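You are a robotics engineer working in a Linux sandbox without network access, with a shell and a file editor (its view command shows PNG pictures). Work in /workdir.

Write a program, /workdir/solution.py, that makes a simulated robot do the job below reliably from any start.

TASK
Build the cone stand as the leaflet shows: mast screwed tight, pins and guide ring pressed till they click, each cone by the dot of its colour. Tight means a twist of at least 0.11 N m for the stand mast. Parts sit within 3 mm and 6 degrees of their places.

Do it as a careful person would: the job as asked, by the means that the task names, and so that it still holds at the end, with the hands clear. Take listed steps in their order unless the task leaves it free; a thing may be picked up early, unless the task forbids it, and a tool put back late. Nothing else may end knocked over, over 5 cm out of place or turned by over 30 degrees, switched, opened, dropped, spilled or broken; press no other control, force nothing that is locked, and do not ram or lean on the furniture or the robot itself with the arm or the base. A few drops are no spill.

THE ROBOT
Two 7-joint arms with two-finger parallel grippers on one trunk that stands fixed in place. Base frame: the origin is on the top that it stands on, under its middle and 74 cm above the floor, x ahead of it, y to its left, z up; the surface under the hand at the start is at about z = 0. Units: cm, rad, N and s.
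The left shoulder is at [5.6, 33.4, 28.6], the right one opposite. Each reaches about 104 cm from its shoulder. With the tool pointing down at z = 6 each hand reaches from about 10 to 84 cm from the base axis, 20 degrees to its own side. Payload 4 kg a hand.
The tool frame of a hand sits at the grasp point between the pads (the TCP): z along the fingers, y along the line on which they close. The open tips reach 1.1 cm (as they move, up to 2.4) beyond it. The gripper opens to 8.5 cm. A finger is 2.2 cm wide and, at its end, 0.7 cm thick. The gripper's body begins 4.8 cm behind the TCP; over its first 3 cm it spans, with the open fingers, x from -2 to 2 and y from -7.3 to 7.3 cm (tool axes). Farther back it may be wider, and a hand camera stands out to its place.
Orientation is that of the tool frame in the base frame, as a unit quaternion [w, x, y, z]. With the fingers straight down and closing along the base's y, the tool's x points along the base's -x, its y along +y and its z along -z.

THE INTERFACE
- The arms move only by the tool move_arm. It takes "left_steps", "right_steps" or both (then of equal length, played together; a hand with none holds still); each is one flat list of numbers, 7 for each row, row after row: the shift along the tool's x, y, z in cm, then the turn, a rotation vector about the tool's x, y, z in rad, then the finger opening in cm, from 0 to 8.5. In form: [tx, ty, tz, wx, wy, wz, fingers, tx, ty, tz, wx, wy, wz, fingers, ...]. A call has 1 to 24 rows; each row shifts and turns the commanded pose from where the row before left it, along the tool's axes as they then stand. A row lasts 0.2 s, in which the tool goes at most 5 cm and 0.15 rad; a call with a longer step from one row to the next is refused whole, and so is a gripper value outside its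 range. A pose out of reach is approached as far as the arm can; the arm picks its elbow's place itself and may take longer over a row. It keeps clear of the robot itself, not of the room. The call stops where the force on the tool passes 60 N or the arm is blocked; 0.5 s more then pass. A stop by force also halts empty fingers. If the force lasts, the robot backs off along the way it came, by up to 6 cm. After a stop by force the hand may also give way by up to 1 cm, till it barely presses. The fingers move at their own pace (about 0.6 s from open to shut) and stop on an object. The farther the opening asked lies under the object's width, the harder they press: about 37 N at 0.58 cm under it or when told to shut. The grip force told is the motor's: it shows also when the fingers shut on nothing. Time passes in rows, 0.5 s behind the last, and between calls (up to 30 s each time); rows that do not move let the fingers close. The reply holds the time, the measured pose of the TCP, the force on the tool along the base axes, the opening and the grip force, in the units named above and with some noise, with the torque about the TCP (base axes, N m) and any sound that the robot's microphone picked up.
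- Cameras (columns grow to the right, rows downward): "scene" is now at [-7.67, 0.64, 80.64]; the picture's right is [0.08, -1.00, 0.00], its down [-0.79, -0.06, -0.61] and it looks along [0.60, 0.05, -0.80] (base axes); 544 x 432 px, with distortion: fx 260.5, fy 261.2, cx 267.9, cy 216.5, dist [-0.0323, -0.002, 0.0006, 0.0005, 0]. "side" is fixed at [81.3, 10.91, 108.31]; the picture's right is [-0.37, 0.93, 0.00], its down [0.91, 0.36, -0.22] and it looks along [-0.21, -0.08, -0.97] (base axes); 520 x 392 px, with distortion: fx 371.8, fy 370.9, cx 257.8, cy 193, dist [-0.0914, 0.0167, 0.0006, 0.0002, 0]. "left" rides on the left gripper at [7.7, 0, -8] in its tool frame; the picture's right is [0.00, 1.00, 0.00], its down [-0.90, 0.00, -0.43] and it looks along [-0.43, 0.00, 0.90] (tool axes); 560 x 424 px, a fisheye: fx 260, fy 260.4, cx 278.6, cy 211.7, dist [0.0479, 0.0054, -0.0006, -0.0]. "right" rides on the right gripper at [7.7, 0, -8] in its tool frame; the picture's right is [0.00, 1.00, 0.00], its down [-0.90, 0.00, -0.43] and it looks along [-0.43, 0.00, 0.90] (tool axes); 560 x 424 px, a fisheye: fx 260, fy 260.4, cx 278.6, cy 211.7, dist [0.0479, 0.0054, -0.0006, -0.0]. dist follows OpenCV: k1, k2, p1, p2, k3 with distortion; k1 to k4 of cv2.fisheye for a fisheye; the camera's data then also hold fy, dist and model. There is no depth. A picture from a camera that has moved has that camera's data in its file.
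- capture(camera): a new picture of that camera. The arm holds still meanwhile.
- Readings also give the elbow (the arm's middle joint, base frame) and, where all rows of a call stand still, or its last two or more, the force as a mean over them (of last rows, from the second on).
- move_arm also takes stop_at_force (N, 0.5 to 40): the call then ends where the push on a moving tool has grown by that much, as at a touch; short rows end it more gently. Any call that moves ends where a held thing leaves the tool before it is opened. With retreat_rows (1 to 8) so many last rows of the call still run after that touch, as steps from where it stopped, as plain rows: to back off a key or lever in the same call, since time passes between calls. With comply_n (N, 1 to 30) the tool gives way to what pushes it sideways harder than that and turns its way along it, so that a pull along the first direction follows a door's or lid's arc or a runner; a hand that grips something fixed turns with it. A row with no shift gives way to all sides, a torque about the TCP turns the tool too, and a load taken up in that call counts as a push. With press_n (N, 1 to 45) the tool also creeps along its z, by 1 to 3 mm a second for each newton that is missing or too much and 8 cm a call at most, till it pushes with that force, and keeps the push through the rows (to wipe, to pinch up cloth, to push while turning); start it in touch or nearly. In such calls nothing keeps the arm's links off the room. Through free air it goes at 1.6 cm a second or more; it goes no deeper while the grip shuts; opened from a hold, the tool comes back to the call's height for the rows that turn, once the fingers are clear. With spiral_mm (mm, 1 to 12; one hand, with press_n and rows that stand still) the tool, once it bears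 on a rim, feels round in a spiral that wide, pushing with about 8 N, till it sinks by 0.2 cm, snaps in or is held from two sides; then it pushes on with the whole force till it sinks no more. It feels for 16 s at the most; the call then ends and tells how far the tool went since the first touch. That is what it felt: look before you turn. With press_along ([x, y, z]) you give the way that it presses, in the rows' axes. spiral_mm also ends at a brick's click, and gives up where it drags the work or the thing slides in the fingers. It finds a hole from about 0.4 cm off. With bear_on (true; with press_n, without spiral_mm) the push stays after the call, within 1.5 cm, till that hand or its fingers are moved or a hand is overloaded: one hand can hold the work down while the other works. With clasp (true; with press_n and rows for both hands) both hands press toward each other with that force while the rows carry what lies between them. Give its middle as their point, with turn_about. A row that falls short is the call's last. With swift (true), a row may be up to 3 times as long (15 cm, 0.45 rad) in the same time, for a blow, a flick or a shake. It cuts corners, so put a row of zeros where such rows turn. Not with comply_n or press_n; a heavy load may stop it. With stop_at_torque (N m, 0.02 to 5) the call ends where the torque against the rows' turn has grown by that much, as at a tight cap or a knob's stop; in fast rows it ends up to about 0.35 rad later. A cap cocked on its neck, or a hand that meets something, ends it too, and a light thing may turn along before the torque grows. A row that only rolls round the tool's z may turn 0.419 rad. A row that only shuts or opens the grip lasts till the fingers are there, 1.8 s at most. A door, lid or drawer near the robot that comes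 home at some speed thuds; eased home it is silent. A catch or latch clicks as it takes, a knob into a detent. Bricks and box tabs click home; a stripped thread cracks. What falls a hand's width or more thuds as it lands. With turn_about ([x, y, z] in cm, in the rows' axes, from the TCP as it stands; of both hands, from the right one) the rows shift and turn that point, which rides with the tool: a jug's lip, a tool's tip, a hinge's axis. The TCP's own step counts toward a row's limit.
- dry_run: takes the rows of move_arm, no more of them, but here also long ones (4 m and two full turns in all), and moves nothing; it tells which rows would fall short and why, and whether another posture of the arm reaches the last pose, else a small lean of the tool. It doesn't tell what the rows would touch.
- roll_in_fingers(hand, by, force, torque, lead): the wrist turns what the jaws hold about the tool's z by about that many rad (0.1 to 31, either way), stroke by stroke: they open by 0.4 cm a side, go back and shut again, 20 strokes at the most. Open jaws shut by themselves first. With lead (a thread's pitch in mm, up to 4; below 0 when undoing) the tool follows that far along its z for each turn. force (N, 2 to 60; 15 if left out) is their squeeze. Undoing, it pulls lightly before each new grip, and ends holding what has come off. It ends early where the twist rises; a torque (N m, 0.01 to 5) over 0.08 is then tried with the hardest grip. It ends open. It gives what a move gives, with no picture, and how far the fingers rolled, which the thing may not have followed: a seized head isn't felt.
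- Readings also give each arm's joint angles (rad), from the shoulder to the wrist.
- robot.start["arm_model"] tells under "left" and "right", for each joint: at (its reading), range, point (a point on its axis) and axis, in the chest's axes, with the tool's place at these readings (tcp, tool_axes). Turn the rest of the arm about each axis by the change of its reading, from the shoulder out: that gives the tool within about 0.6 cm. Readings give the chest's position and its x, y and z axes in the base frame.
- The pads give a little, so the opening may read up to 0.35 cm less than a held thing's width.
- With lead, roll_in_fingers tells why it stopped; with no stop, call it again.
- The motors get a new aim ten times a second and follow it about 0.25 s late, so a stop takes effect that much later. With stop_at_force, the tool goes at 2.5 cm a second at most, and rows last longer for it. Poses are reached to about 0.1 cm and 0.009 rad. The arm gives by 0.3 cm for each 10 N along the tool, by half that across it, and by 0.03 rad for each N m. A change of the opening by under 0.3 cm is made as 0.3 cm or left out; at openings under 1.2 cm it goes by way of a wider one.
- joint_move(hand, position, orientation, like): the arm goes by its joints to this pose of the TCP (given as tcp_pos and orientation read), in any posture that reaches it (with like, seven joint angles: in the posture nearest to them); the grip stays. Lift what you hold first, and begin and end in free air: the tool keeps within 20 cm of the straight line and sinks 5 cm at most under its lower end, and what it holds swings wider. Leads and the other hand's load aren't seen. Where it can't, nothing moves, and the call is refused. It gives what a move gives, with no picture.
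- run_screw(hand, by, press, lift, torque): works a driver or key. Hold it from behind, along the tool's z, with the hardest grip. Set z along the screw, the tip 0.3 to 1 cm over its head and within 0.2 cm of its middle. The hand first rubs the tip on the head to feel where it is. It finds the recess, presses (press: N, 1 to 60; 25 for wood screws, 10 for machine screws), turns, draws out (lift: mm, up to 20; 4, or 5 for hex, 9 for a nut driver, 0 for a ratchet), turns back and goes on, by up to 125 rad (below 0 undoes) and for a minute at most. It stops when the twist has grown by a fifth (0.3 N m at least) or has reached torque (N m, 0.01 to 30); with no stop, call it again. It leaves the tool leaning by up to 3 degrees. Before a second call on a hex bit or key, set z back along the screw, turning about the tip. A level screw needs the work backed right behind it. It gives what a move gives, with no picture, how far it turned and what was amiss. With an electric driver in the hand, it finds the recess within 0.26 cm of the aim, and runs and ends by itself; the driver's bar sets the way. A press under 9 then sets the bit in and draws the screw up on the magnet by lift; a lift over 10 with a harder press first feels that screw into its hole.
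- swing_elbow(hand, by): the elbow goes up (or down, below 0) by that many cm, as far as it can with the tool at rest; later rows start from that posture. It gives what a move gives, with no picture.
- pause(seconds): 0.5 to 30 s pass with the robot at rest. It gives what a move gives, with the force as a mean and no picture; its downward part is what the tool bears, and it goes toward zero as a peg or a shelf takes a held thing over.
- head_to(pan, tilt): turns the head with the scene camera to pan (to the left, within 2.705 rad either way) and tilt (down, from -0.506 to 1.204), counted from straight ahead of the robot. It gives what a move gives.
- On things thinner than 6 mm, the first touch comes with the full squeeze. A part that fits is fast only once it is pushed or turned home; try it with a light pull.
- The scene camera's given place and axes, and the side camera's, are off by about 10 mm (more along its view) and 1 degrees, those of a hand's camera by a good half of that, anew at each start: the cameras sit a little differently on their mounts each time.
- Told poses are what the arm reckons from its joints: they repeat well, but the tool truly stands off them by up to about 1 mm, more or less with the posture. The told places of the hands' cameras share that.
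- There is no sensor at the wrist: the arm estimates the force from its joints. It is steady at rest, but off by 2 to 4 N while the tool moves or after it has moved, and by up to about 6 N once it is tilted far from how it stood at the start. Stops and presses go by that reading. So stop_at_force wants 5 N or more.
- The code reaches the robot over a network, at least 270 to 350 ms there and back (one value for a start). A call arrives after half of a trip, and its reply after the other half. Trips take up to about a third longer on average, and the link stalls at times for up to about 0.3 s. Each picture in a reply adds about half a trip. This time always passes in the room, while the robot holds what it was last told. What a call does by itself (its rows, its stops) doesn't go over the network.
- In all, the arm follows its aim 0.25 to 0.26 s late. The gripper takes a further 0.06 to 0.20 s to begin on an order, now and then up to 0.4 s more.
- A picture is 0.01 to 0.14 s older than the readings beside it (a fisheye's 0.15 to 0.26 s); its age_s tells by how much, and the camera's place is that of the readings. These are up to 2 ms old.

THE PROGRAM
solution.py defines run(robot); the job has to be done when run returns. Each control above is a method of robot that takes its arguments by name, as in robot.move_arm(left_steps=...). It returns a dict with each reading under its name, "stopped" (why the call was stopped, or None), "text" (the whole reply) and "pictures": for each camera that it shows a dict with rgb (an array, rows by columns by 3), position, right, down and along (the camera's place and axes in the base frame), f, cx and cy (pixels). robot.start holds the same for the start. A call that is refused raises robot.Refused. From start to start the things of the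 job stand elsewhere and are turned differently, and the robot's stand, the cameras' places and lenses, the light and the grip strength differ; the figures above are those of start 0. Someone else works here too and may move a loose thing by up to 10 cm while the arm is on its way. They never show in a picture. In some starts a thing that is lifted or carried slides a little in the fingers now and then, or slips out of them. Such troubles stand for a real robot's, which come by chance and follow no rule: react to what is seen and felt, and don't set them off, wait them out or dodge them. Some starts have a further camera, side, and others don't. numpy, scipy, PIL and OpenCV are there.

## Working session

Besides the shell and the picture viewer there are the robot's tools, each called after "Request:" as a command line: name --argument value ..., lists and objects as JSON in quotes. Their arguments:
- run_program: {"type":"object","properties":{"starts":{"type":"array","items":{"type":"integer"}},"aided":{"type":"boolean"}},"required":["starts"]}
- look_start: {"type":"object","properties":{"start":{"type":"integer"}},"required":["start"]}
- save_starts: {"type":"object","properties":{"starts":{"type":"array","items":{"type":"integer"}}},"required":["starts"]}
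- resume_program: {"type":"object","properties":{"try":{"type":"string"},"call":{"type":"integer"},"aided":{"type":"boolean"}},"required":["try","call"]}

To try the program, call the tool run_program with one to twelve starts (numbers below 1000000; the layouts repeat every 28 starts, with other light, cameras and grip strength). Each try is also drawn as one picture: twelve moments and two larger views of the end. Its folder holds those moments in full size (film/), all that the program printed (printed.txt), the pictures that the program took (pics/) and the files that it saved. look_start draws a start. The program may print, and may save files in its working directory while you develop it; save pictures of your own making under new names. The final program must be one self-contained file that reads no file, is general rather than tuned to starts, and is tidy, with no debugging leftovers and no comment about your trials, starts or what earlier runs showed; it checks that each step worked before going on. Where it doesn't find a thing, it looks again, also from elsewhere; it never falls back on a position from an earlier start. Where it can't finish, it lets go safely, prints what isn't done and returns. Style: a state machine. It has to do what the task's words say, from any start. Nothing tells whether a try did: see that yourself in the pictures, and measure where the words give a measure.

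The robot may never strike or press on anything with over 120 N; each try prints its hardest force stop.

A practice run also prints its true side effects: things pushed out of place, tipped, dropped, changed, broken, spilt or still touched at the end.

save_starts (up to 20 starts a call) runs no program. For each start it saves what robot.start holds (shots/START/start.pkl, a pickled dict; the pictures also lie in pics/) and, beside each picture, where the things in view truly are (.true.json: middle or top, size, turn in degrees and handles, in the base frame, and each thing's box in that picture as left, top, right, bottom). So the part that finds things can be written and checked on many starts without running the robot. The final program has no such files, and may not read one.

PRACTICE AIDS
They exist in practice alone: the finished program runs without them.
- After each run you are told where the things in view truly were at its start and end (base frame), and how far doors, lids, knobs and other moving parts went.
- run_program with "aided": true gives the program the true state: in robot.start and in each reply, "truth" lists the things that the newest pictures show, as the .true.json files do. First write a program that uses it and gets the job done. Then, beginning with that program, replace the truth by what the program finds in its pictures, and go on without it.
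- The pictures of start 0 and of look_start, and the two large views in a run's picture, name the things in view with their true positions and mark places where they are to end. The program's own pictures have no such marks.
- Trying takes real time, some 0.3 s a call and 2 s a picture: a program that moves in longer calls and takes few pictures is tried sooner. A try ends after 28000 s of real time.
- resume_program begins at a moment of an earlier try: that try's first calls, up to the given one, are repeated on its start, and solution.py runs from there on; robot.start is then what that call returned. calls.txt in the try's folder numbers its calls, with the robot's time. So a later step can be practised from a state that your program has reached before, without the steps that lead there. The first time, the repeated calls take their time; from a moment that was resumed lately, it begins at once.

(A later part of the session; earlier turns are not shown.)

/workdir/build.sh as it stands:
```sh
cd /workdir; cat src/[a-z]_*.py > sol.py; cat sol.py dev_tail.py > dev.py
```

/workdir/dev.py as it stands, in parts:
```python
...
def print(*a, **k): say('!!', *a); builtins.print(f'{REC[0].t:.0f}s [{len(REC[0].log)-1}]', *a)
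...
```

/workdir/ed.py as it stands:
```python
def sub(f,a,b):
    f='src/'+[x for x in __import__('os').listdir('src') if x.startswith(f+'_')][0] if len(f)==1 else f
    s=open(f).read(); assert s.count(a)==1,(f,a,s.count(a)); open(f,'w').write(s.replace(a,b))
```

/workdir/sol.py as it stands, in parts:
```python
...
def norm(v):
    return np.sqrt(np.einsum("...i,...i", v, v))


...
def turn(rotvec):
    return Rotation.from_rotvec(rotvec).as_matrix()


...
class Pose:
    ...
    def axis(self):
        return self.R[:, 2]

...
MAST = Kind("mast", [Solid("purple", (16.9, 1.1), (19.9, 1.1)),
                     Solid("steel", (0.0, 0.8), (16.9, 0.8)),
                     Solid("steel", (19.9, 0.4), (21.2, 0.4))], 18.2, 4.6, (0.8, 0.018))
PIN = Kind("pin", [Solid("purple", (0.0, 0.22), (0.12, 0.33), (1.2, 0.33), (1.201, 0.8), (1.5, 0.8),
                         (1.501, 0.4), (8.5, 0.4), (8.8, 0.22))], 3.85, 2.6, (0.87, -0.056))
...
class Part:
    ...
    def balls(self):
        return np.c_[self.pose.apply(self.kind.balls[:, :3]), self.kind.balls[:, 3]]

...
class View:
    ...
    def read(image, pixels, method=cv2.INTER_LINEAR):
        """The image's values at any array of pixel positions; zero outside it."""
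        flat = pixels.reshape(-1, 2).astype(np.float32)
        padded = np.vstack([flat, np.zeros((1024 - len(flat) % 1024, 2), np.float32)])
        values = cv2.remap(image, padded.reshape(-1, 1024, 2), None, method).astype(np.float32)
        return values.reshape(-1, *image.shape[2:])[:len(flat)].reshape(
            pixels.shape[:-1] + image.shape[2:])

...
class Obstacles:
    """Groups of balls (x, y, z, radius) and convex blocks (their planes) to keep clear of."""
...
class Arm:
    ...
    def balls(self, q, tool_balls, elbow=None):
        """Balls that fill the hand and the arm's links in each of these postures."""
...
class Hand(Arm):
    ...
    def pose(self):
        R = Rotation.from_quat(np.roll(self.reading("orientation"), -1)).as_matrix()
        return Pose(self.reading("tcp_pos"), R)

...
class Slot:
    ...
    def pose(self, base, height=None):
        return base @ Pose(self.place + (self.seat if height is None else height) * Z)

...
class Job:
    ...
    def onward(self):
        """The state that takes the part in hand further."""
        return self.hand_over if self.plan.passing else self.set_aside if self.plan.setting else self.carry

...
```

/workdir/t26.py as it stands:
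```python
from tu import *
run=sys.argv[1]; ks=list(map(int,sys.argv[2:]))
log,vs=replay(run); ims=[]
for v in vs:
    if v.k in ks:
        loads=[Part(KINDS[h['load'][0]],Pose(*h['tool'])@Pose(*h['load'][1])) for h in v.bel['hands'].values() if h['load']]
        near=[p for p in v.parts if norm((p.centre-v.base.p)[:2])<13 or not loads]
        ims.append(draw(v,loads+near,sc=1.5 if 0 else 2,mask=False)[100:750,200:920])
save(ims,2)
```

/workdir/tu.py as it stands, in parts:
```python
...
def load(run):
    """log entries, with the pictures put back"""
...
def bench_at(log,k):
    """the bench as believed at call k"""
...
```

```bash
cd /workdir; cat > /tmp/e.py <<'EOF'
from ed import sub
sub('g','''        return self.onward() if not half_in else self.steady if kind is MAST else self.align
''','''        if half_in:
            return self.steady if kind is MAST else self.align
        return self.onward()
''')
EOF
python3 /tmp/e.py; sh build.sh; echo ---118; grep -n "can't be brought" -B8 -A3 runs/025_start118/dev.txt | cut -c1-250 | head -44;  echo ---117; grep -n "base is not where" -B10 -A12 runs/025_start117/dev.txt | cut -c1-200
```

```text
---118
115-   818s [381] cpu  0.0 release 
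116-      fit seated pin x1 share 0.93 moved [-0.01, 0.01, -0.0] [0.0, -0.1, 0.0] ERR [-0.06, -0.01, -0.0] tilt 0/0
117-   820s [383] cpu  0.2 verify base [48.83, 8.02, 0.0] 5.8
118-   820s [383] cpu  0.7 choose pin at [50.76, 31.44, 1.26] left cost 16.1 lean 43 -> [44.37, 2.54, 0.6]
119-      fit_resting pin x1 share 0.88  moved [0.02, -0.04, 0.0] [-0.0, -0.0, -0.7] ERR [0.04, -0.02, -0.04] tilt 93/90 was ERR [0.06, 0.04, -0.04] 
120-   827s [387] cpu  0.3 approach [50.74, 31.38, 1.26]
121-   835s [391] cpu  0.0 grasp op 0.77 in hand [1.14, 0.02, 4.65] axis [-0.678, -0.006, -0.735] base [48.83, 8.02, 0.0] 5.8
122-   835s [391] cpu  0.0 carry 
123:!! carry: the pin can't be brought to its place in this grasp
124-   837s [392] cpu  0.0 recover 
125-   837s [392] cpu  0.0 carry 
126:!! carry: the pin can't be brought to its place in this grasp
127-   839s [393] cpu  0.0 recover 
128-   839s [393] cpu  0.0 carry 
129:!! carry: the pin can't be brought to its place in this grasp
130-   841s [394] cpu  0.0 recover 
131-   841s [394] cpu  0.0 carry 
132:!! carry: the pin can't be brought to its place in this grasp
133-   844s [395] cpu  0.0 recover 
134-      [398]  {'stop_at_force': 6} touch  
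135-   856s [400] cpu  0.1 put_back 
---117
131-      [390]  {'stop_at_force': 6} touch  
132-   827s [392] cpu  0.0 set_aside 
133-   860s [411] cpu  2.8 survey 14: red  [45.1, -29.5, 5.5] | yell [52.4, -47.6, 5.5] | gree [50.1, -22.8, 5.6] | blue [46.6, -38.5, 5.6] | guid [46.1, 20.1, 1.7] | hold [58.3, -23.4, 2.6] | hold [5
134-   860s [411] cpu  0.2 choose pin at [27.95, 29.95, 0.47] left cost 5.5 lean 57 -> [44.66, -0.94, 0.6]
135-      fit_resting pin x1 share 0.90  moved [-0.05, -0.02, 0.0] [0.0, -0.0, -0.3] ERR [-0.1, 0.01, -0.13] tilt 94/93 was ERR [-0.05, 0.05, -0.13] 
136-   867s [415] cpu  0.2 approach [27.9, 29.91, 0.47]
137-   877s [420] cpu  0.0 grasp op 0.76 in hand [-2.15, 0.01, 4.16] axis [0.841, -0.002, -0.541] base [49.63, -5.96, 0.0] -0.3
138-   884s [423] cpu  0.3 carry 
139-      fit base_in mast x1 share 0.89 moved [0.01, 0.01, 0.0] [0.0, -0.0, -0.0] ERR [-0.06, -0.06, 0.0] tilt 0/0
140-   886s [425] cpu  0.1 examine op 0.76 in hand [-2.15, 0.01, 4.16] axis [0.841, -0.002, -0.541] base [49.63, -5.96, 0.0] -0.3
141:!! examine: the base is not where it was
142-   888s [426] cpu  0.0 recover 
143-   901s [434] cpu  0.8 relocate base [49.68, -5.89, 0.0] -0.3 leaflet [22.0, -2.5, 0.0] 90
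144-   910s [438] cpu  0.1 carry 
145-      fit base_in mast x1 share 0.88 moved [-0.0, -0.08, 0.0] [0.0, -0.0, -0.0] ERR [-0.03, -0.07, 0.0] tilt 0/0
146-      fit_held pin x2 share 0.84  moved [0.05, 0.22, 0.06] [0.3, -0.2, 0.1] ERR [0.01, 0.02, -0.0] tilt 0/0 was ERR [-0.03, -0.18, -0.06] 
147-   922s [445] cpu  1.0 examine op 0.76 in hand [-2.22, 0.02, 3.94] axis [0.844, -0.001, -0.536] base [49.68, -5.89, 0.0] -0.3
148-      [446]     at [0.0, -0.02, 2.5] ax [-0.003, -0.006] F [0.6, -1.5, -1.1] op 0.76
149-   924s [446] cpu  0.0 align 
150-      [447]  {'stop_at_force': 6}   at [-0.0, 0.05, 1.18] ax [0.001, 0.0] F [0.2, -1.0, 3.6] op 0.76
151-   927s [447] cpu  0.0 enter 
152-      [448]  {'stop_at_force': 6} touch  at [-0.02, 0.02, 0.99] ax [0.002, -0.001] F [0.8, -2.8, -2.3] op 0.76
153-   929s [448] cpu  0.0 insert 
```

```bash
cd /workdir; grep -n "DROP pin" -A88 runs/025_start127/dev.txt | cut -c1-220
```

```text
62:!! DROP pin at [54.97, 0.78, 8.45]
63-      [241]   dropped on purpose  
64-   525s [241] cpu  0.0 carry 
65-!! carry: the pin has left the fingers
66-   528s [242] cpu  0.0 recover 
67-   572s [266] cpu  4.8 survey 14: red  [46.8, -31.5, 5.6] | yell [46.3, -48.4, 5.6] | gree [49.0, -24.2, 5.6] | blue [46.4, -39.5, 5.5] | guid [50.0, 17.0, 1.7] | pin [43.7, 32.0, 5.1] | pin [47.8, 32.2, 5.0] | hold [
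68-   572s [266] cpu  2.5 choose pin at [47.81, 32.15, 4.96] left cost 4.0 lean 14 -> [55.02, -2.02, 0.6]
69-      fit_resting pin x1 share 0.84  moved [-0.04, -0.18, 0.0] [-0.0, -0.0, 0.0] ERR [-0.13, -0.03, -0.24] tilt 0/0 was ERR [-0.09, 0.15, -0.24] 
70-   591s [273] cpu  0.3 approach [47.77, 31.97, 4.96]
71-   602s [279] cpu  0.0 grasp op 0.81 in hand [0.9, 0.01, 4.29] axis [-0.248, -0.002, -0.969] base [50.89, -7.76, 0.0] 9.2
72-   607s [281] cpu  0.1 carry 
73-      fit_held pin x2 share 0.69  moved [0.02, -0.1, -0.04] [0.0, -0.1, 0.0] ERR [0.09, -0.3, -0.33] tilt 0/0 was ERR [0.07, -0.2, -0.29] 
74-   620s [288] cpu  1.0 examine op 0.81 in hand [0.82, 0.02, 4.35] axis [-0.249, -0.003, -0.969] base [50.92, -7.72, 0.0] 9.3
75-      [289]     at [0.0, 0.03, 2.53] ax [0.002, -0.005] F [-1.2, -1.1, 1.5] op 0.81
76-   621s [289] cpu  0.0 align 
77-      [290]  {'stop_at_force': 6} touch  at [-0.08, 0.04, 1.51] ax [0.002, -0.005] F [-1.1, -0.9, 2.0] op 0.81
78-      [291]  {'press_n': 12}   at [-0.05, 0.03, 1.51] ax [-0.004, -0.002] F [-3.4, 0.5, 13.6] op 0.81
79-      [292]  {'press_n': 20}   at [-0.05, 0.02, 1.51] ax [-0.001, 0.003] F [-4.6, 1.2, 22.1] op 0.81
80-      [293]  {'press_n': 5}   at [-0.06, 0.02, 1.51] ax [0.006, -0.002] F [-2.2, -0.2, 5.4] op 0.81
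81-   631s [293] cpu  0.0 enter 
82-!! enter: the pin does not go in
83-   631s [293] cpu  0.0 recover 
84-      fit_held pin x2 share 0.81  moved [-0.02, 0.17, 0.15] [0.7, 0.0, 0.0] ERR [0.01, -0.16, -0.14] tilt 1/1 was ERR [0.02, -0.28, -0.29] 
85-   643s [300] cpu  0.9 examine op 0.81 in hand [0.94, 0.03, 4.16] axis [-0.261, -0.004, -0.965] base [50.94, -7.72, 0.0] 9.3
86-      [301]     at [-0.09, 0.21, 2.29] ax [0.003, -0.015] F [-0.9, -1.3, 1.2] op 0.81
87-      [302]     at [0.01, 0.03, 2.54] ax [-0.002, 0.001] F [0.1, -1.6, 1.2] op 0.81
88-   646s [302] cpu  0.0 align 
89-      [303]  {'stop_at_force': 6}   at [0.04, -0.05, 1.35] ax [-0.004, 0.002] F [0.2, -2.1, 7.3] op 0.81
90-   649s [303] cpu  0.0 enter 
91-      [304]  {'stop_at_force': 6} touch  at [-0.0, -0.08, 0.96] ax [-0.002, 0.001] F [1.1, -1.6, 2.4] op 0.81
92-   651s [304] cpu  0.0 insert 
93-      [305]  {'press_n': 16}   at [0.01, -0.09, 0.93] ax [-0.009, 0.009] F [-1.4, -1.0, 16.1] op 0.81
94-      [306]  {'press_n': 24}  snap at [0.01, -0.1, 0.5] ax [-0.013, 0.013] F [-1.4, -2.5, 24.4] op 0.81
95-      [307]  {'press_n': 16}   at [0.0, -0.1, 0.5] ax [-0.01, 0.01] F [0.0, -3.0, 15.7] op 0.81
96-   657s [307] cpu  0.0 click 
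97-   662s [310] cpu  0.0 release 
98-      fit seated pin x1 share 0.86 moved [0.0, 0.03, -0.0] [-0.1, 0.3, -0.0] ERR [0.0, 0.01, -0.0] tilt 0/1
99-   664s [312] cpu  0.2 verify base [50.87, -7.68, 0.0] 9.5
100-   664s [312] cpu  0.4 choose pin at [43.72, 31.96, 5.06] left cost 1.3 lean 0 -> [46.77, -13.44, 0.6]
101-      fit_resting pin x1 share 0.93  moved [0.04, 0.03, 0.0] [-0.0, 0.0, -0.0] ERR [0.06, 0.1, -0.14] tilt 0/0 was ERR [0.02, 0.06, -0.14] 
102-   674s [317] cpu  0.2 approach [43.76, 32.0, 5.06]
103-   684s [322] cpu  0.0 grasp op 0.75 in hand [0.02, -0.02, 4.42] axis [-0.004, 0.005, -1.0] base [50.87, -7.68, 0.0] 9.5
104-   690s [324] cpu  0.6 carry 
105-      fit_held pin x2 share 0.00  moved [0.0, 0.0, 0.0] [-0.0, -0.0, -0.0] ERR [0.56, -2.82, 4.11] tilt 0/56 was ERR [0.56, -2.82, 4.11] 
106-   728s [335] cpu  9.6 examine op 0.75 in hand [0.02, -0.02, 4.42] axis [-0.004, 0.005, -1.0] base [50.84, -7.66, 0.0] 9.6
107-!! examine: the pin is not in the fingers as it was taken
108-   728s [335] cpu  0.0 recover 
109-      fit_held pin x2 share 0.22 SLID moved [-0.01, 0.07, -2.44] [0.6, 0.1, -0.0] ERR [0.44, -2.79, 1.68] tilt 0/56 was ERR [0.45, -2.82, 4.11] 
110-   769s [346] cpu 12.1 examine op 0.75 in hand [-0.06, -0.03, 6.85] axis [0.007, 0.005, -1.0] base [50.83, -7.66, 0.0] 9.6
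111-      [347]     at [-0.07, 0.01, 2.48] ax [-0.002, -0.004] F [-0.4, -3.1, 0.1] op 0.75
112-      [348]     at [0.05, -0.01, 2.47] ax [-0.001, -0.003] F [-0.7, -3.3, 0.2] op 0.75
113-   773s [348] cpu  0.0 align 
114-      [349]  {'stop_at_force': 6}   at [-0.04, -0.27, 1.33] ax [-0.002, -0.001] F [0.4, -5.4, 5.0] op 0.75
115-   776s [349] cpu  0.0 enter 
116-      [350]  {'stop_at_force': 6}   at [-0.0, -0.11, 0.23] ax [-0.002, -0.004] F [0.1, -4.7, 4.1] op 0.75
117-   778s [350] cpu  0.0 insert 
118-      [351]  {'press_n': 16}   at [-0.2, 0.33, -1.83] ax [-0.002, -0.007] F [-0.3, -4.7, 3.6] op 0.75
119-      [352]  {'press_n': 24}   at [-0.3, 0.45, -2.49] ax [-0.009, 0.004] F [-2.6, -0.9, 24.9] op 0.75
120-      [353]  {'press_n': 31}   at [-0.31, 0.4, -2.57] ax [-0.012, 0.011] F [-3.1, 0.5, 32.0] op 0.75
121-      [354]  {'press_n': 38}   at [-0.31, 0.37, -2.62] ax [-0.013, 0.015] F [-3.6, 0.1, 40.2] op 0.75
122-      [355]  {'press_n': 45}   at [-0.28, 0.38, -2.64] ax [-0.016, 0.016] F [-4.1, 1.1, 47.2] op 0.75
123-      [356]  {'stop_at_force': 10}   at [-0.28, 0.37, -2.64] ax [-0.017, 0.017] F [-4.4, 1.8, 54.1] op 0.75
124-      [357]  {'press_n': 16}   at [-0.32, 0.43, -2.64] ax [-0.007, 0.005] F [-2.0, -1.9, 16.3] op 0.75
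125-   791s [357] cpu  0.0 click 
126-   797s [360] cpu  0.0 release 
127-      fit seated pin x2 share 0.27 moved [-0.19, 0.21, 0.2] [0.9, -3.4, 0.0] ERR [0.6, -3.61, 2.79] tilt 3/93
128-   822s [369] cpu  5.5 verify base [50.84, -7.68, 0.0] 9.6
129-!! verify: the pin is not home
130-   822s [369] cpu  0.0 recover 
131-   850s [387] cpu  4.7 survey 14: red  [46.7, -31.6, 5.5] | yell [46.3, -48.4, 5.6] | gree [48.9, -24.3, 5.5] | blue [46.4, -39.5, 5.5] | guid [50.0, 17.0, 1.7] | hold [59.5, -47.6, 2.5] | hold [59.5, -24.6, 2.5] | h
132-   850s [387] cpu  1.6 choose pin at [45.69, -9.73, 2.32] right cost 12.6 lean 43 -> [45.08, -3.59, 0.6]
133-      fit_resting pin x1 share 0.89  moved [0.0, 0.04, -0.0] [-0.0, -0.0, 0.1] ERR [-0.0, 0.02, -0.08] tilt 93/93 was ERR [-0.01, -0.03, -0.08] 
134-   860s [391] cpu  0.2 approach [45.7, -9.68, 2.32]
135-   871s [398] cpu  0.0 grasp op 0.75 in hand [1.23, 0.0, 4.47] axis [-0.68, -0.001, -0.733] base [50.84, -7.68, 0.0] 9.6
136-   876s [400] cpu  0.5 carry 
137-      fit_held pin x2 share 0.81  moved [0.01, -0.01, 0.03] [-0.5, -0.1, 0.0] ERR [-0.03, -0.04, -0.02] tilt 0/0 was ERR [-0.03, -0.07, -0.05] 
138-   890s [407] cpu  1.7 examine op 0.75 in hand [1.2, 0.01, 4.46] axis [-0.673, -0.001, -0.74] base [50.85, -7.77, 0.0] 9.7
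139-      [408]     at [-0.01, -0.05, 2.46] ax [0.007, 0.004] F [0.9, -1.9, -0.5] op 0.75
140-   892s [408] cpu  0.0 align 
141-      [409]  {'stop_at_force': 6}   at [0.04, -0.02, 1.19] ax [0.006, 0.008] F [0.4, -1.3, 4.9] op 0.75
142-   896s [409] cpu  0.0 enter 
143-      [410]  {'stop_at_force': 6} touch  at [0.04, -0.03, 0.98] ax [0.007, 0.006] F [1.4, -0.9, -0.3] op 0.75
144-   897s [410] cpu  0.0 insert 
145-      [411]  {'press_n': 16}  snap at [0.04, -0.02, 0.6] ax [-0.002, 0.01] F [1.6, -0.1, 16.5] op 0.75
146-      [412]  {'press_n': 16}   at [0.04, -0.02, 0.6] ax [-0.003, 0.012] F [1.7, -0.2, 16.4] op 0.75
147-   901s [412] cpu  0.0 click 
148-   907s [415] cpu  0.0 release 
149-      fit seated pin x1 share 0.74 moved [0.01, -0.01, -0.0] [-0.0, 0.0, 0.0] ERR [-0.01, -0.04, -0.0] tilt 0/0
150-   908s [417] cpu  0.2 verify base [50.84, -7.74, 0.0] 9.5
```

```bash
cd /workdir; export OMP_NUM_THREADS=1 OPENBLAS_NUM_THREADS=1; sed -n '67p;131p' runs/025_start127/dev.txt | cut -c1-600; sed -n 151,156p runs/025_start127/dev.txt | cut -c1-200; cat > t62.py <<'EOF'
from tu import *
log=pickle.load(open('runs/025_start127/log.pkl','rb'))
for k in range(317,336):
    name,kw,r,b=log[k]
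    if isinstance(r,str): continue
    print(k,name,b['state'],{a:v for a,v in kw.items() if 'steps' not in a},[ (a,len(v)//7) for a,v in kw.items() if 'steps' in a],r.get('left_tcp_pos'),r.get('left_opening'),r.get('left_contact_force'),r.get('heard'),r.get('stopped'))
    if name=='capture': print([(t['centre'],t.get('tilt')) for t in (r['truth'] if isinstance(r['truth'],list) else r['truth']['things']) if 'pin' in t['name']])
b=bench_at(log,323); h=b.hands[0]
for k in (323,324):
  name,kw,r,_=log[k]
  if name=='move_arm':
    p=h.pose
    for row in np.reshape(kw['left_steps'],(-1,7)):
        p=p@Pose(row[:3],turn(row[3:6])); c=Part(PIN,p@h.load.pose)
        gaps=[(round(Obstacles([q.balls],[]).gaps(c.balls[None])[0],1),q.kind.name) for q in b.parts]
        print(c.pose.p.round(1),c.pose.axis.round(2),min(gaps))
EOF
python3 t62.py; python3 t26.py 025_start127 317 326 333 337
```

```text
   572s [266] cpu  4.8 survey 14: red  [46.8, -31.5, 5.6] | yell [46.3, -48.4, 5.6] | gree [49.0, -24.2, 5.6] | blue [46.4, -39.5, 5.5] | guid [50.0, 17.0, 1.7] | pin [43.7, 32.0, 5.1] | pin [47.8, 32.2, 5.0] | hold [59.5, -47.4, 2.7] | hold [59.5, -24.6, 2.6] | hold [59.4, -40.0, 2.5] | hold [59.5, -32.4, 2.5] | pin [53.7, 3.6, 1.8]L
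   850s [387] cpu  4.7 survey 14: red  [46.7, -31.6, 5.5] | yell [46.3, -48.4, 5.6] | gree [48.9, -24.3, 5.5] | blue [46.4, -39.5, 5.5] | guid [50.0, 17.0, 1.7] | hold [59.5, -47.6, 2.5] | hold [59.5, -24.6, 2.5] | hold [59.5, -39.9, 2.5] | hold [59.5, -32.3, 2.5] | pin [53.7, 3.7, 1.8]L | pin [45.7, -9.7, 2.3]L
   908s [417] cpu  1.5 choose pin at [53.69, 3.71, 1.75] left cost 1.4 lean 90 -> [46.74, -13.49, 0.6] SET [33.35, 24.62, 4.06]
      fit_resting pin x1 share 0.83  moved [0.04, 0.05, 0.0] [0.0, 0.0, 0.1] ERR [0.04, 0.07, -0.15] tilt 79/79 was ERR [-0.01, 0.01, -0.15] 
   925s [424] cpu  0.4 approach [53.74, 3.77, 1.75]
   934s [429] cpu  0.0 grasp op 0.81 in hand [-4.13, 0.01, 1.96] axis [1.0, -0.002, -0.001] base [50.84, -7.74, 0.0] 9.5
      [434]  {'stop_at_force': 6} touch  
   949s [436] cpu  0.4 set_aside 
317 capture approach {'camera': 'left'} [] None None None None None
[([53.7, 3.7, 1.9], 79), ([56.6, -11.8, 5.0], 0), ([55.0, -1.9, 5.0], 1), ([43.7, 31.9, 5.2], 0)]
318 move_arm grasp {} [('left_steps', 1)] [43.72, 32.0, 13.13] 2.64 [0.1, -1.6, 0.7] None None
319 move_arm grasp {'stop_at_force': 9} [('left_steps', 16)] [43.66, 31.98, 5.09] 2.64 [-0.6, -1.6, 1.0] None None
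320 move_arm grasp {} [('left_steps', 1)] [43.78, 32.0, 5.1] 2.64 [-0.7, -1.8, 0.9] None None
321 move_arm grasp {} [('left_steps', 2)] [43.77, 32.0, 5.08] 0.75 [-0.7, -1.8, 0.8] None None
322 move_arm grasp {} [('left_steps', 5)] [43.81, 32.03, 10.06] 0.75 [-0.1, -2.1, 0.2] None None
323 dry_run carry {} [('left_steps', 24)] None None None None None
324 move_arm carry {} [('left_steps', 19)] [46.62, -13.54, 8.63] 0.81 [-1.0, -4.0, 2.3] None None
325 pause examine {'seconds': 0.5} [] [46.66, -13.51, 8.63] 0.81 [-0.9, -3.5, 1.6] None None
326 capture examine {'camera': 'left'} [] None None None None None
[([53.7, 3.7, 1.9], 79), ([56.6, -11.8, 5.0], 0), ([55.0, -1.9, 5.0], 1), ([46.1, -10.8, 4.5], 56)]
327 dry_run examine {} [('right_steps', 20)] None None None None None
328 move_arm examine {} [('right_steps', 24)] [46.66, -13.51, 8.63] 0.75 [-0.8, -3.6, 1.6] None None
329 move_arm examine {} [('right_steps', 24)] [46.66, -13.52, 8.64] 0.75 [-0.8, -3.6, 1.5] None None
330 move_arm examine {} [('right_steps', 1)] [46.65, -13.51, 8.63] 0.75 [-0.8, -3.7, 1.5] None None
331 pause examine {'seconds': 0.5} [] [46.65, -13.51, 8.63] 0.75 [-0.8, -3.7, 1.4] None None
332 capture examine {'camera': 'right'} [] None None None None None
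[([53.7, 3.7, 1.9], 79), ([56.6, -11.8, 5.0], 0), ([55.0, -1.9, 5.0], 0), ([46.1, -10.7, 4.5], 56)]
333 move_arm examine {} [('right_steps', 24)] [46.65, -13.51, 8.64] 0.75 [-0.8, -3.7, 1.4] None None
334 move_arm examine {} [('right_steps', 24)] [46.65, -13.51, 8.63] 0.75 [-0.9, -3.7, 1.3] None None
335 move_arm examine {} [('right_steps', 1)] [46.66, -13.51, 8.63] 0.75 [-0.8, -3.6, 1.3] None None
[43.7 29.   5.6] [-0.01  0.01  1.  ] (np.float64(5.0), 'blue cone')
[43.5 26.   5.6] [-0.01  0.01  1.  ] (np.float64(5.0), 'blue cone')
[43.4 23.1  5.7] [-0.02  0.02  1.  ] (np.float64(5.0), 'blue cone')
[43.2 20.1  5.7] [-0.02  0.02  1.  ] (np.float64(4.7), 'guide ring')
[43.1 17.1  5.7] [-0.03  0.03  1.  ] (np.float64(4.7), 'guide ring')
[42.9 14.1  5.7] [-0.03  0.04  1.  ] (np.float64(4.7), 'guide ring')
[42.8 11.1  5.7] [-0.04  0.04  1.  ] (np.float64(5.0), 'blue cone')
[42.6  8.1  5.7] [-0.05  0.05  1.  ] (np.float64(5.0), 'blue cone')
[42.5  5.1  5.7] [-0.05  0.05  1.  ] (np.float64(5.0), 'blue cone')
[42.4  2.1  5.7] [-0.06  0.06  1.  ] (np.float64(5.0), 'blue cone')
[42.2 -0.8  5.7] [-0.06  0.07  1.  ] (np.float64(5.0), 'blue cone')
[42.1 -3.8  5.7] [-0.07  0.07  1.  ] (np.float64(5.0), 'blue cone')
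[41.9 -6.8  5.7] [-0.07  0.08  0.99] (np.float64(5.0), 'blue cone')
[41.8 -9.8  5.7] [-0.08  0.08  0.99] (np.float64(5.0), 'blue cone')
[ 41.6 -12.8   5.7] [-0.08  0.09  0.99] (np.float64(5.0), 'blue cone')
[ 41.6 -12.8   5.7] [-0.08  0.09  0.99] (np.float64(5.0), 'blue cone')
[ 44.2 -13.1   4.9] [-0.04  0.05  1.  ] (np.float64(5.0), 'blue cone')
[ 46.8 -13.4   4. ] [-0.  0.  1.] (np.float64(5.0), 'blue cone')
[ 46.8 -13.4   4. ] [-0.  0.  1.] (np.float64(5.0), 'blue cone')
```

View /workdir/v.png

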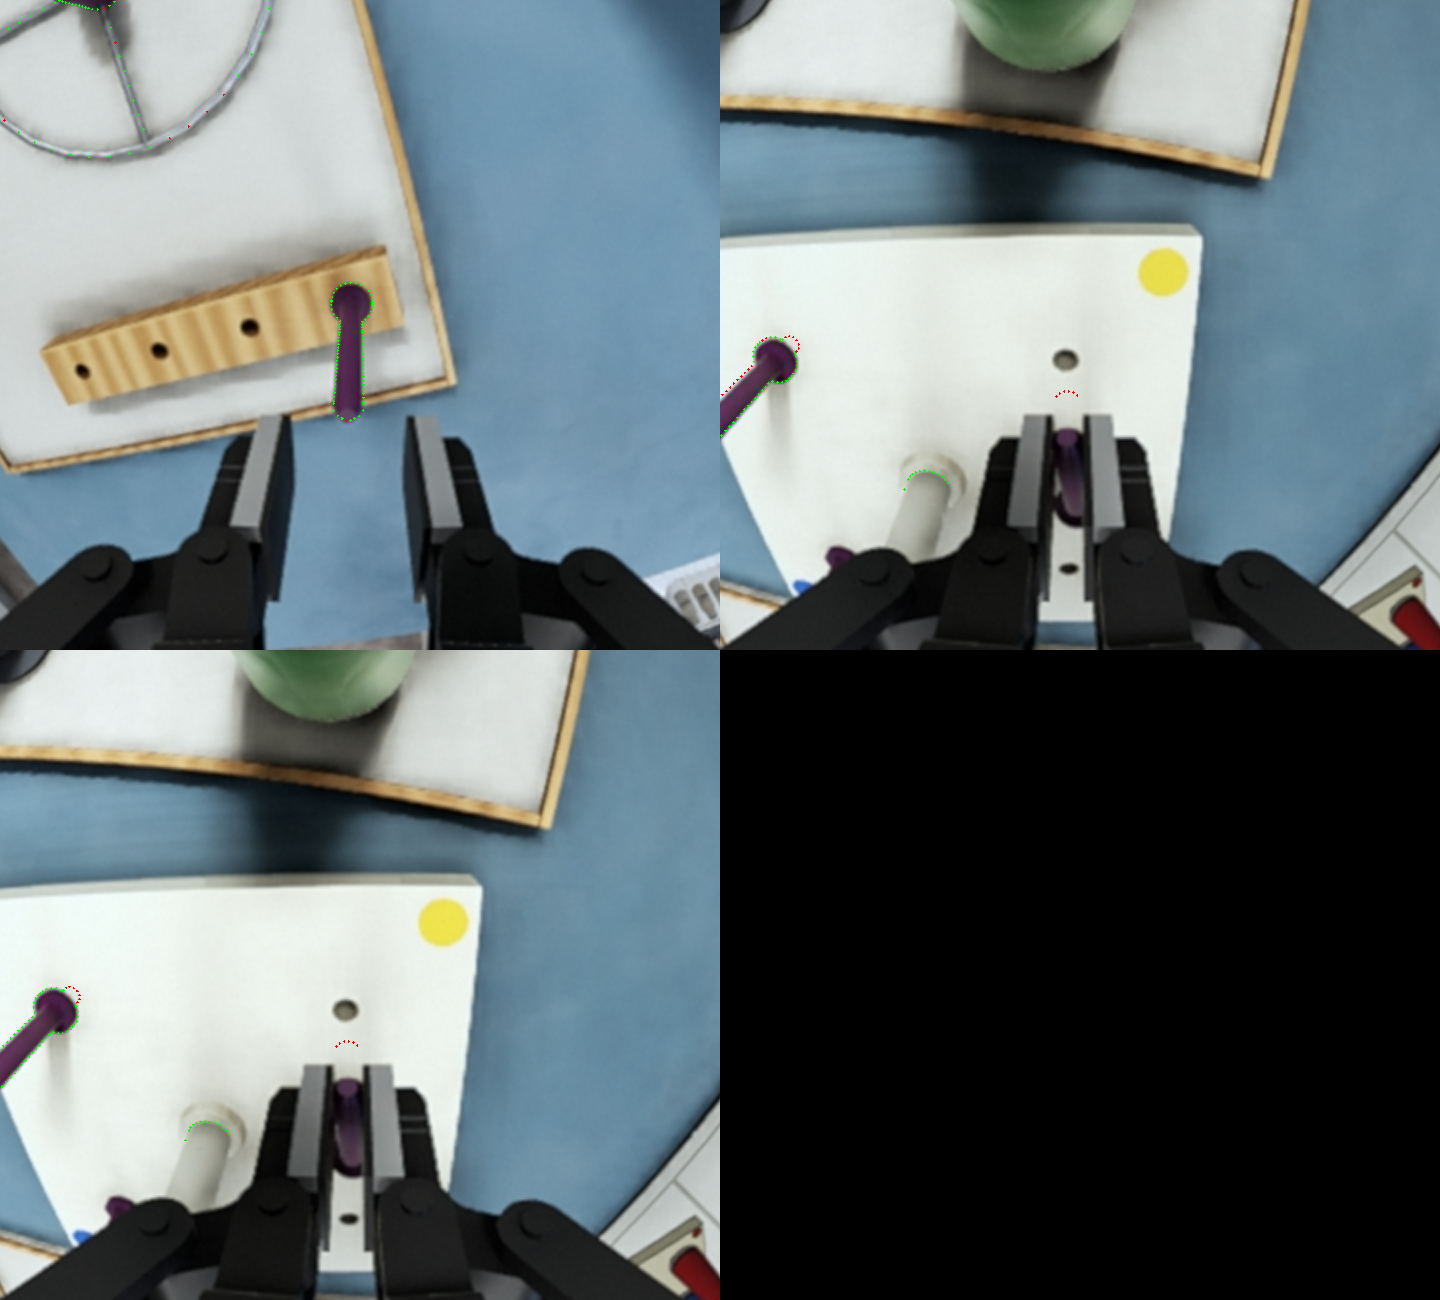

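```bash
cd /workdir; cat > t63.py <<'EOF'
import re,glob,numpy as np,collections
D=collections.defaultdict(list)
for f in sorted(glob.glob('runs/02[0-9]_*/dev.txt')):
    L=open(f).read().split('\n')
    for i,l in enumerate(L):
        m=re.search(r'fit_held (.*?) x(\d) share ([\d.]+) (SLID)?.*? ERR \[([^\]]*)\] tilt (\d+)/(\d+)',l)
        if m:
            k=m.group(1).split()[-1]; e=np.linalg.norm(eval(m.group(5)))
            D[k,m.group(2)].append((float(m.group(3)),round(float(e),2),bool(m.group(4)),f[5:17]))
for k,v in sorted(D.items()):
    v.sort(); print(k,len(v),'median',v[len(v)//2][0],v[:5]); print('     worst',sorted(v,key=lambda x:-x[1])[:4])
EOF
python3 t63.py
```

```text
('cone', '1') 136 median 0.76 [(0.24, 2.85, False, '024_start112'), (0.47, 0.08, False, '024_start108'), (0.57, 0.05, False, '021_start105'), (0.61, 0.05, False, '025_start129'), (0.61, 0.08, False, '021_start113')]
     worst [(0.24, 2.85, False, '024_start112'), (0.85, 0.5, True, '021_start106'), (0.82, 0.45, True, '025_start118'), (0.74, 0.42, True, '021_start113')]
('cone', '2') 62 median 0.79 [(0.59, 0.14, False, '024_start108'), (0.62, 0.14, False, '024_start108'), (0.7, 0.05, False, '025_start130'), (0.71, 0.05, False, '021_start113'), (0.72, 0.05, False, '024_start120')]
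     worst [(0.75, 0.21, False, '020_start99/'), (0.75, 0.19, False, '025_start118'), (0.8, 0.16, True, '023_start112'), (0.59, 0.14, False, '024_start108')]
('holder', '1') 148 median 0.68 [(0.24, 0.06, False, '020_start66/'), (0.33, 0.16, False, '020_start66/'), (0.38, 0.14, False, '020_start66/'), (0.48, 0.06, False, '025_start129'), (0.49, 0.09, False, '024_start125')]
     worst [(0.71, 0.77, True, '021_start105'), (0.59, 0.5, True, '023_start116'), (0.66, 0.5, True, '020_start104'), (0.65, 0.46, True, '023_start116')]
('holder', '2') 17 median 0.67 [(0.38, 0.11, False, '020_start66/'), (0.48, 0.12, False, '020_start66/'), (0.52, 0.11, False, '020_start66/'), (0.58, 0.07, False, '020_start66/'), (0.58, 0.14, False, '023_start115')]
     worst [(0.58, 0.14, False, '023_start115'), (0.48, 0.12, False, '020_start66/'), (0.38, 0.11, False, '020_start66/'), (0.52, 0.11, False, '020_start66/')]
('mast', '2') 141 median 0.78 [(0.5, 0.37, False, '020_start87/'), (0.53, 0.25, False, '021_start110'), (0.53, 0.35, False, '023_start120'), (0.55, 0.3, False, '024_start120'), (0.59, 0.15, False, '023_start115')]
     worst [(0.62, 0.38, False, '023_start120'), (0.5, 0.37, False, '020_start87/'), (0.61, 0.37, False, '021_start105'), (0.53, 0.35, False, '023_start120')]
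('pin', '2') 180 median 0.75 [(0.0, 0.06, False, '020_start66/'), (0.0, 0.07, False, '020_start66/'), (0.0, 5.02, False, '025_start127'), (0.22, 3.29, True, '025_start127'), (0.36, 0.7, True, '024_start126')]
     worst [(0.0, 5.02, False, '025_start127'), (0.22, 3.29, True, '025_start127'), (0.36, 0.7, True, '024_start126'), (0.69, 0.45, False, '025_start127')]
('ring', '1') 33 median 0.83 [(0.76, 0.09, False, '023_start109'), (0.78, 0.06, False, '021_start105'), (0.78, 0.07, False, '025_start129'), (0.78, 0.14, False, '024_start123'), (0.79, 0.06, False, '021_start113')]
     worst [(0.88, 0.28, True, '020_start102'), (0.8, 0.19, False, '023_start115'), (0.81, 0.18, False, '020_start103'), (0.82, 0.15, False, '020_start107')]
('ring', '2') 3 median 0.88 [(0.88, 0.06, False, '020_start102'), (0.88, 0.15, False, '024_start108'), (0.92, 0.15, False, '025_start127')]
     worst [(0.88, 0.15, False, '024_start108'), (0.92, 0.15, False, '025_start127'), (0.88, 0.06, False, '020_start102')]
```

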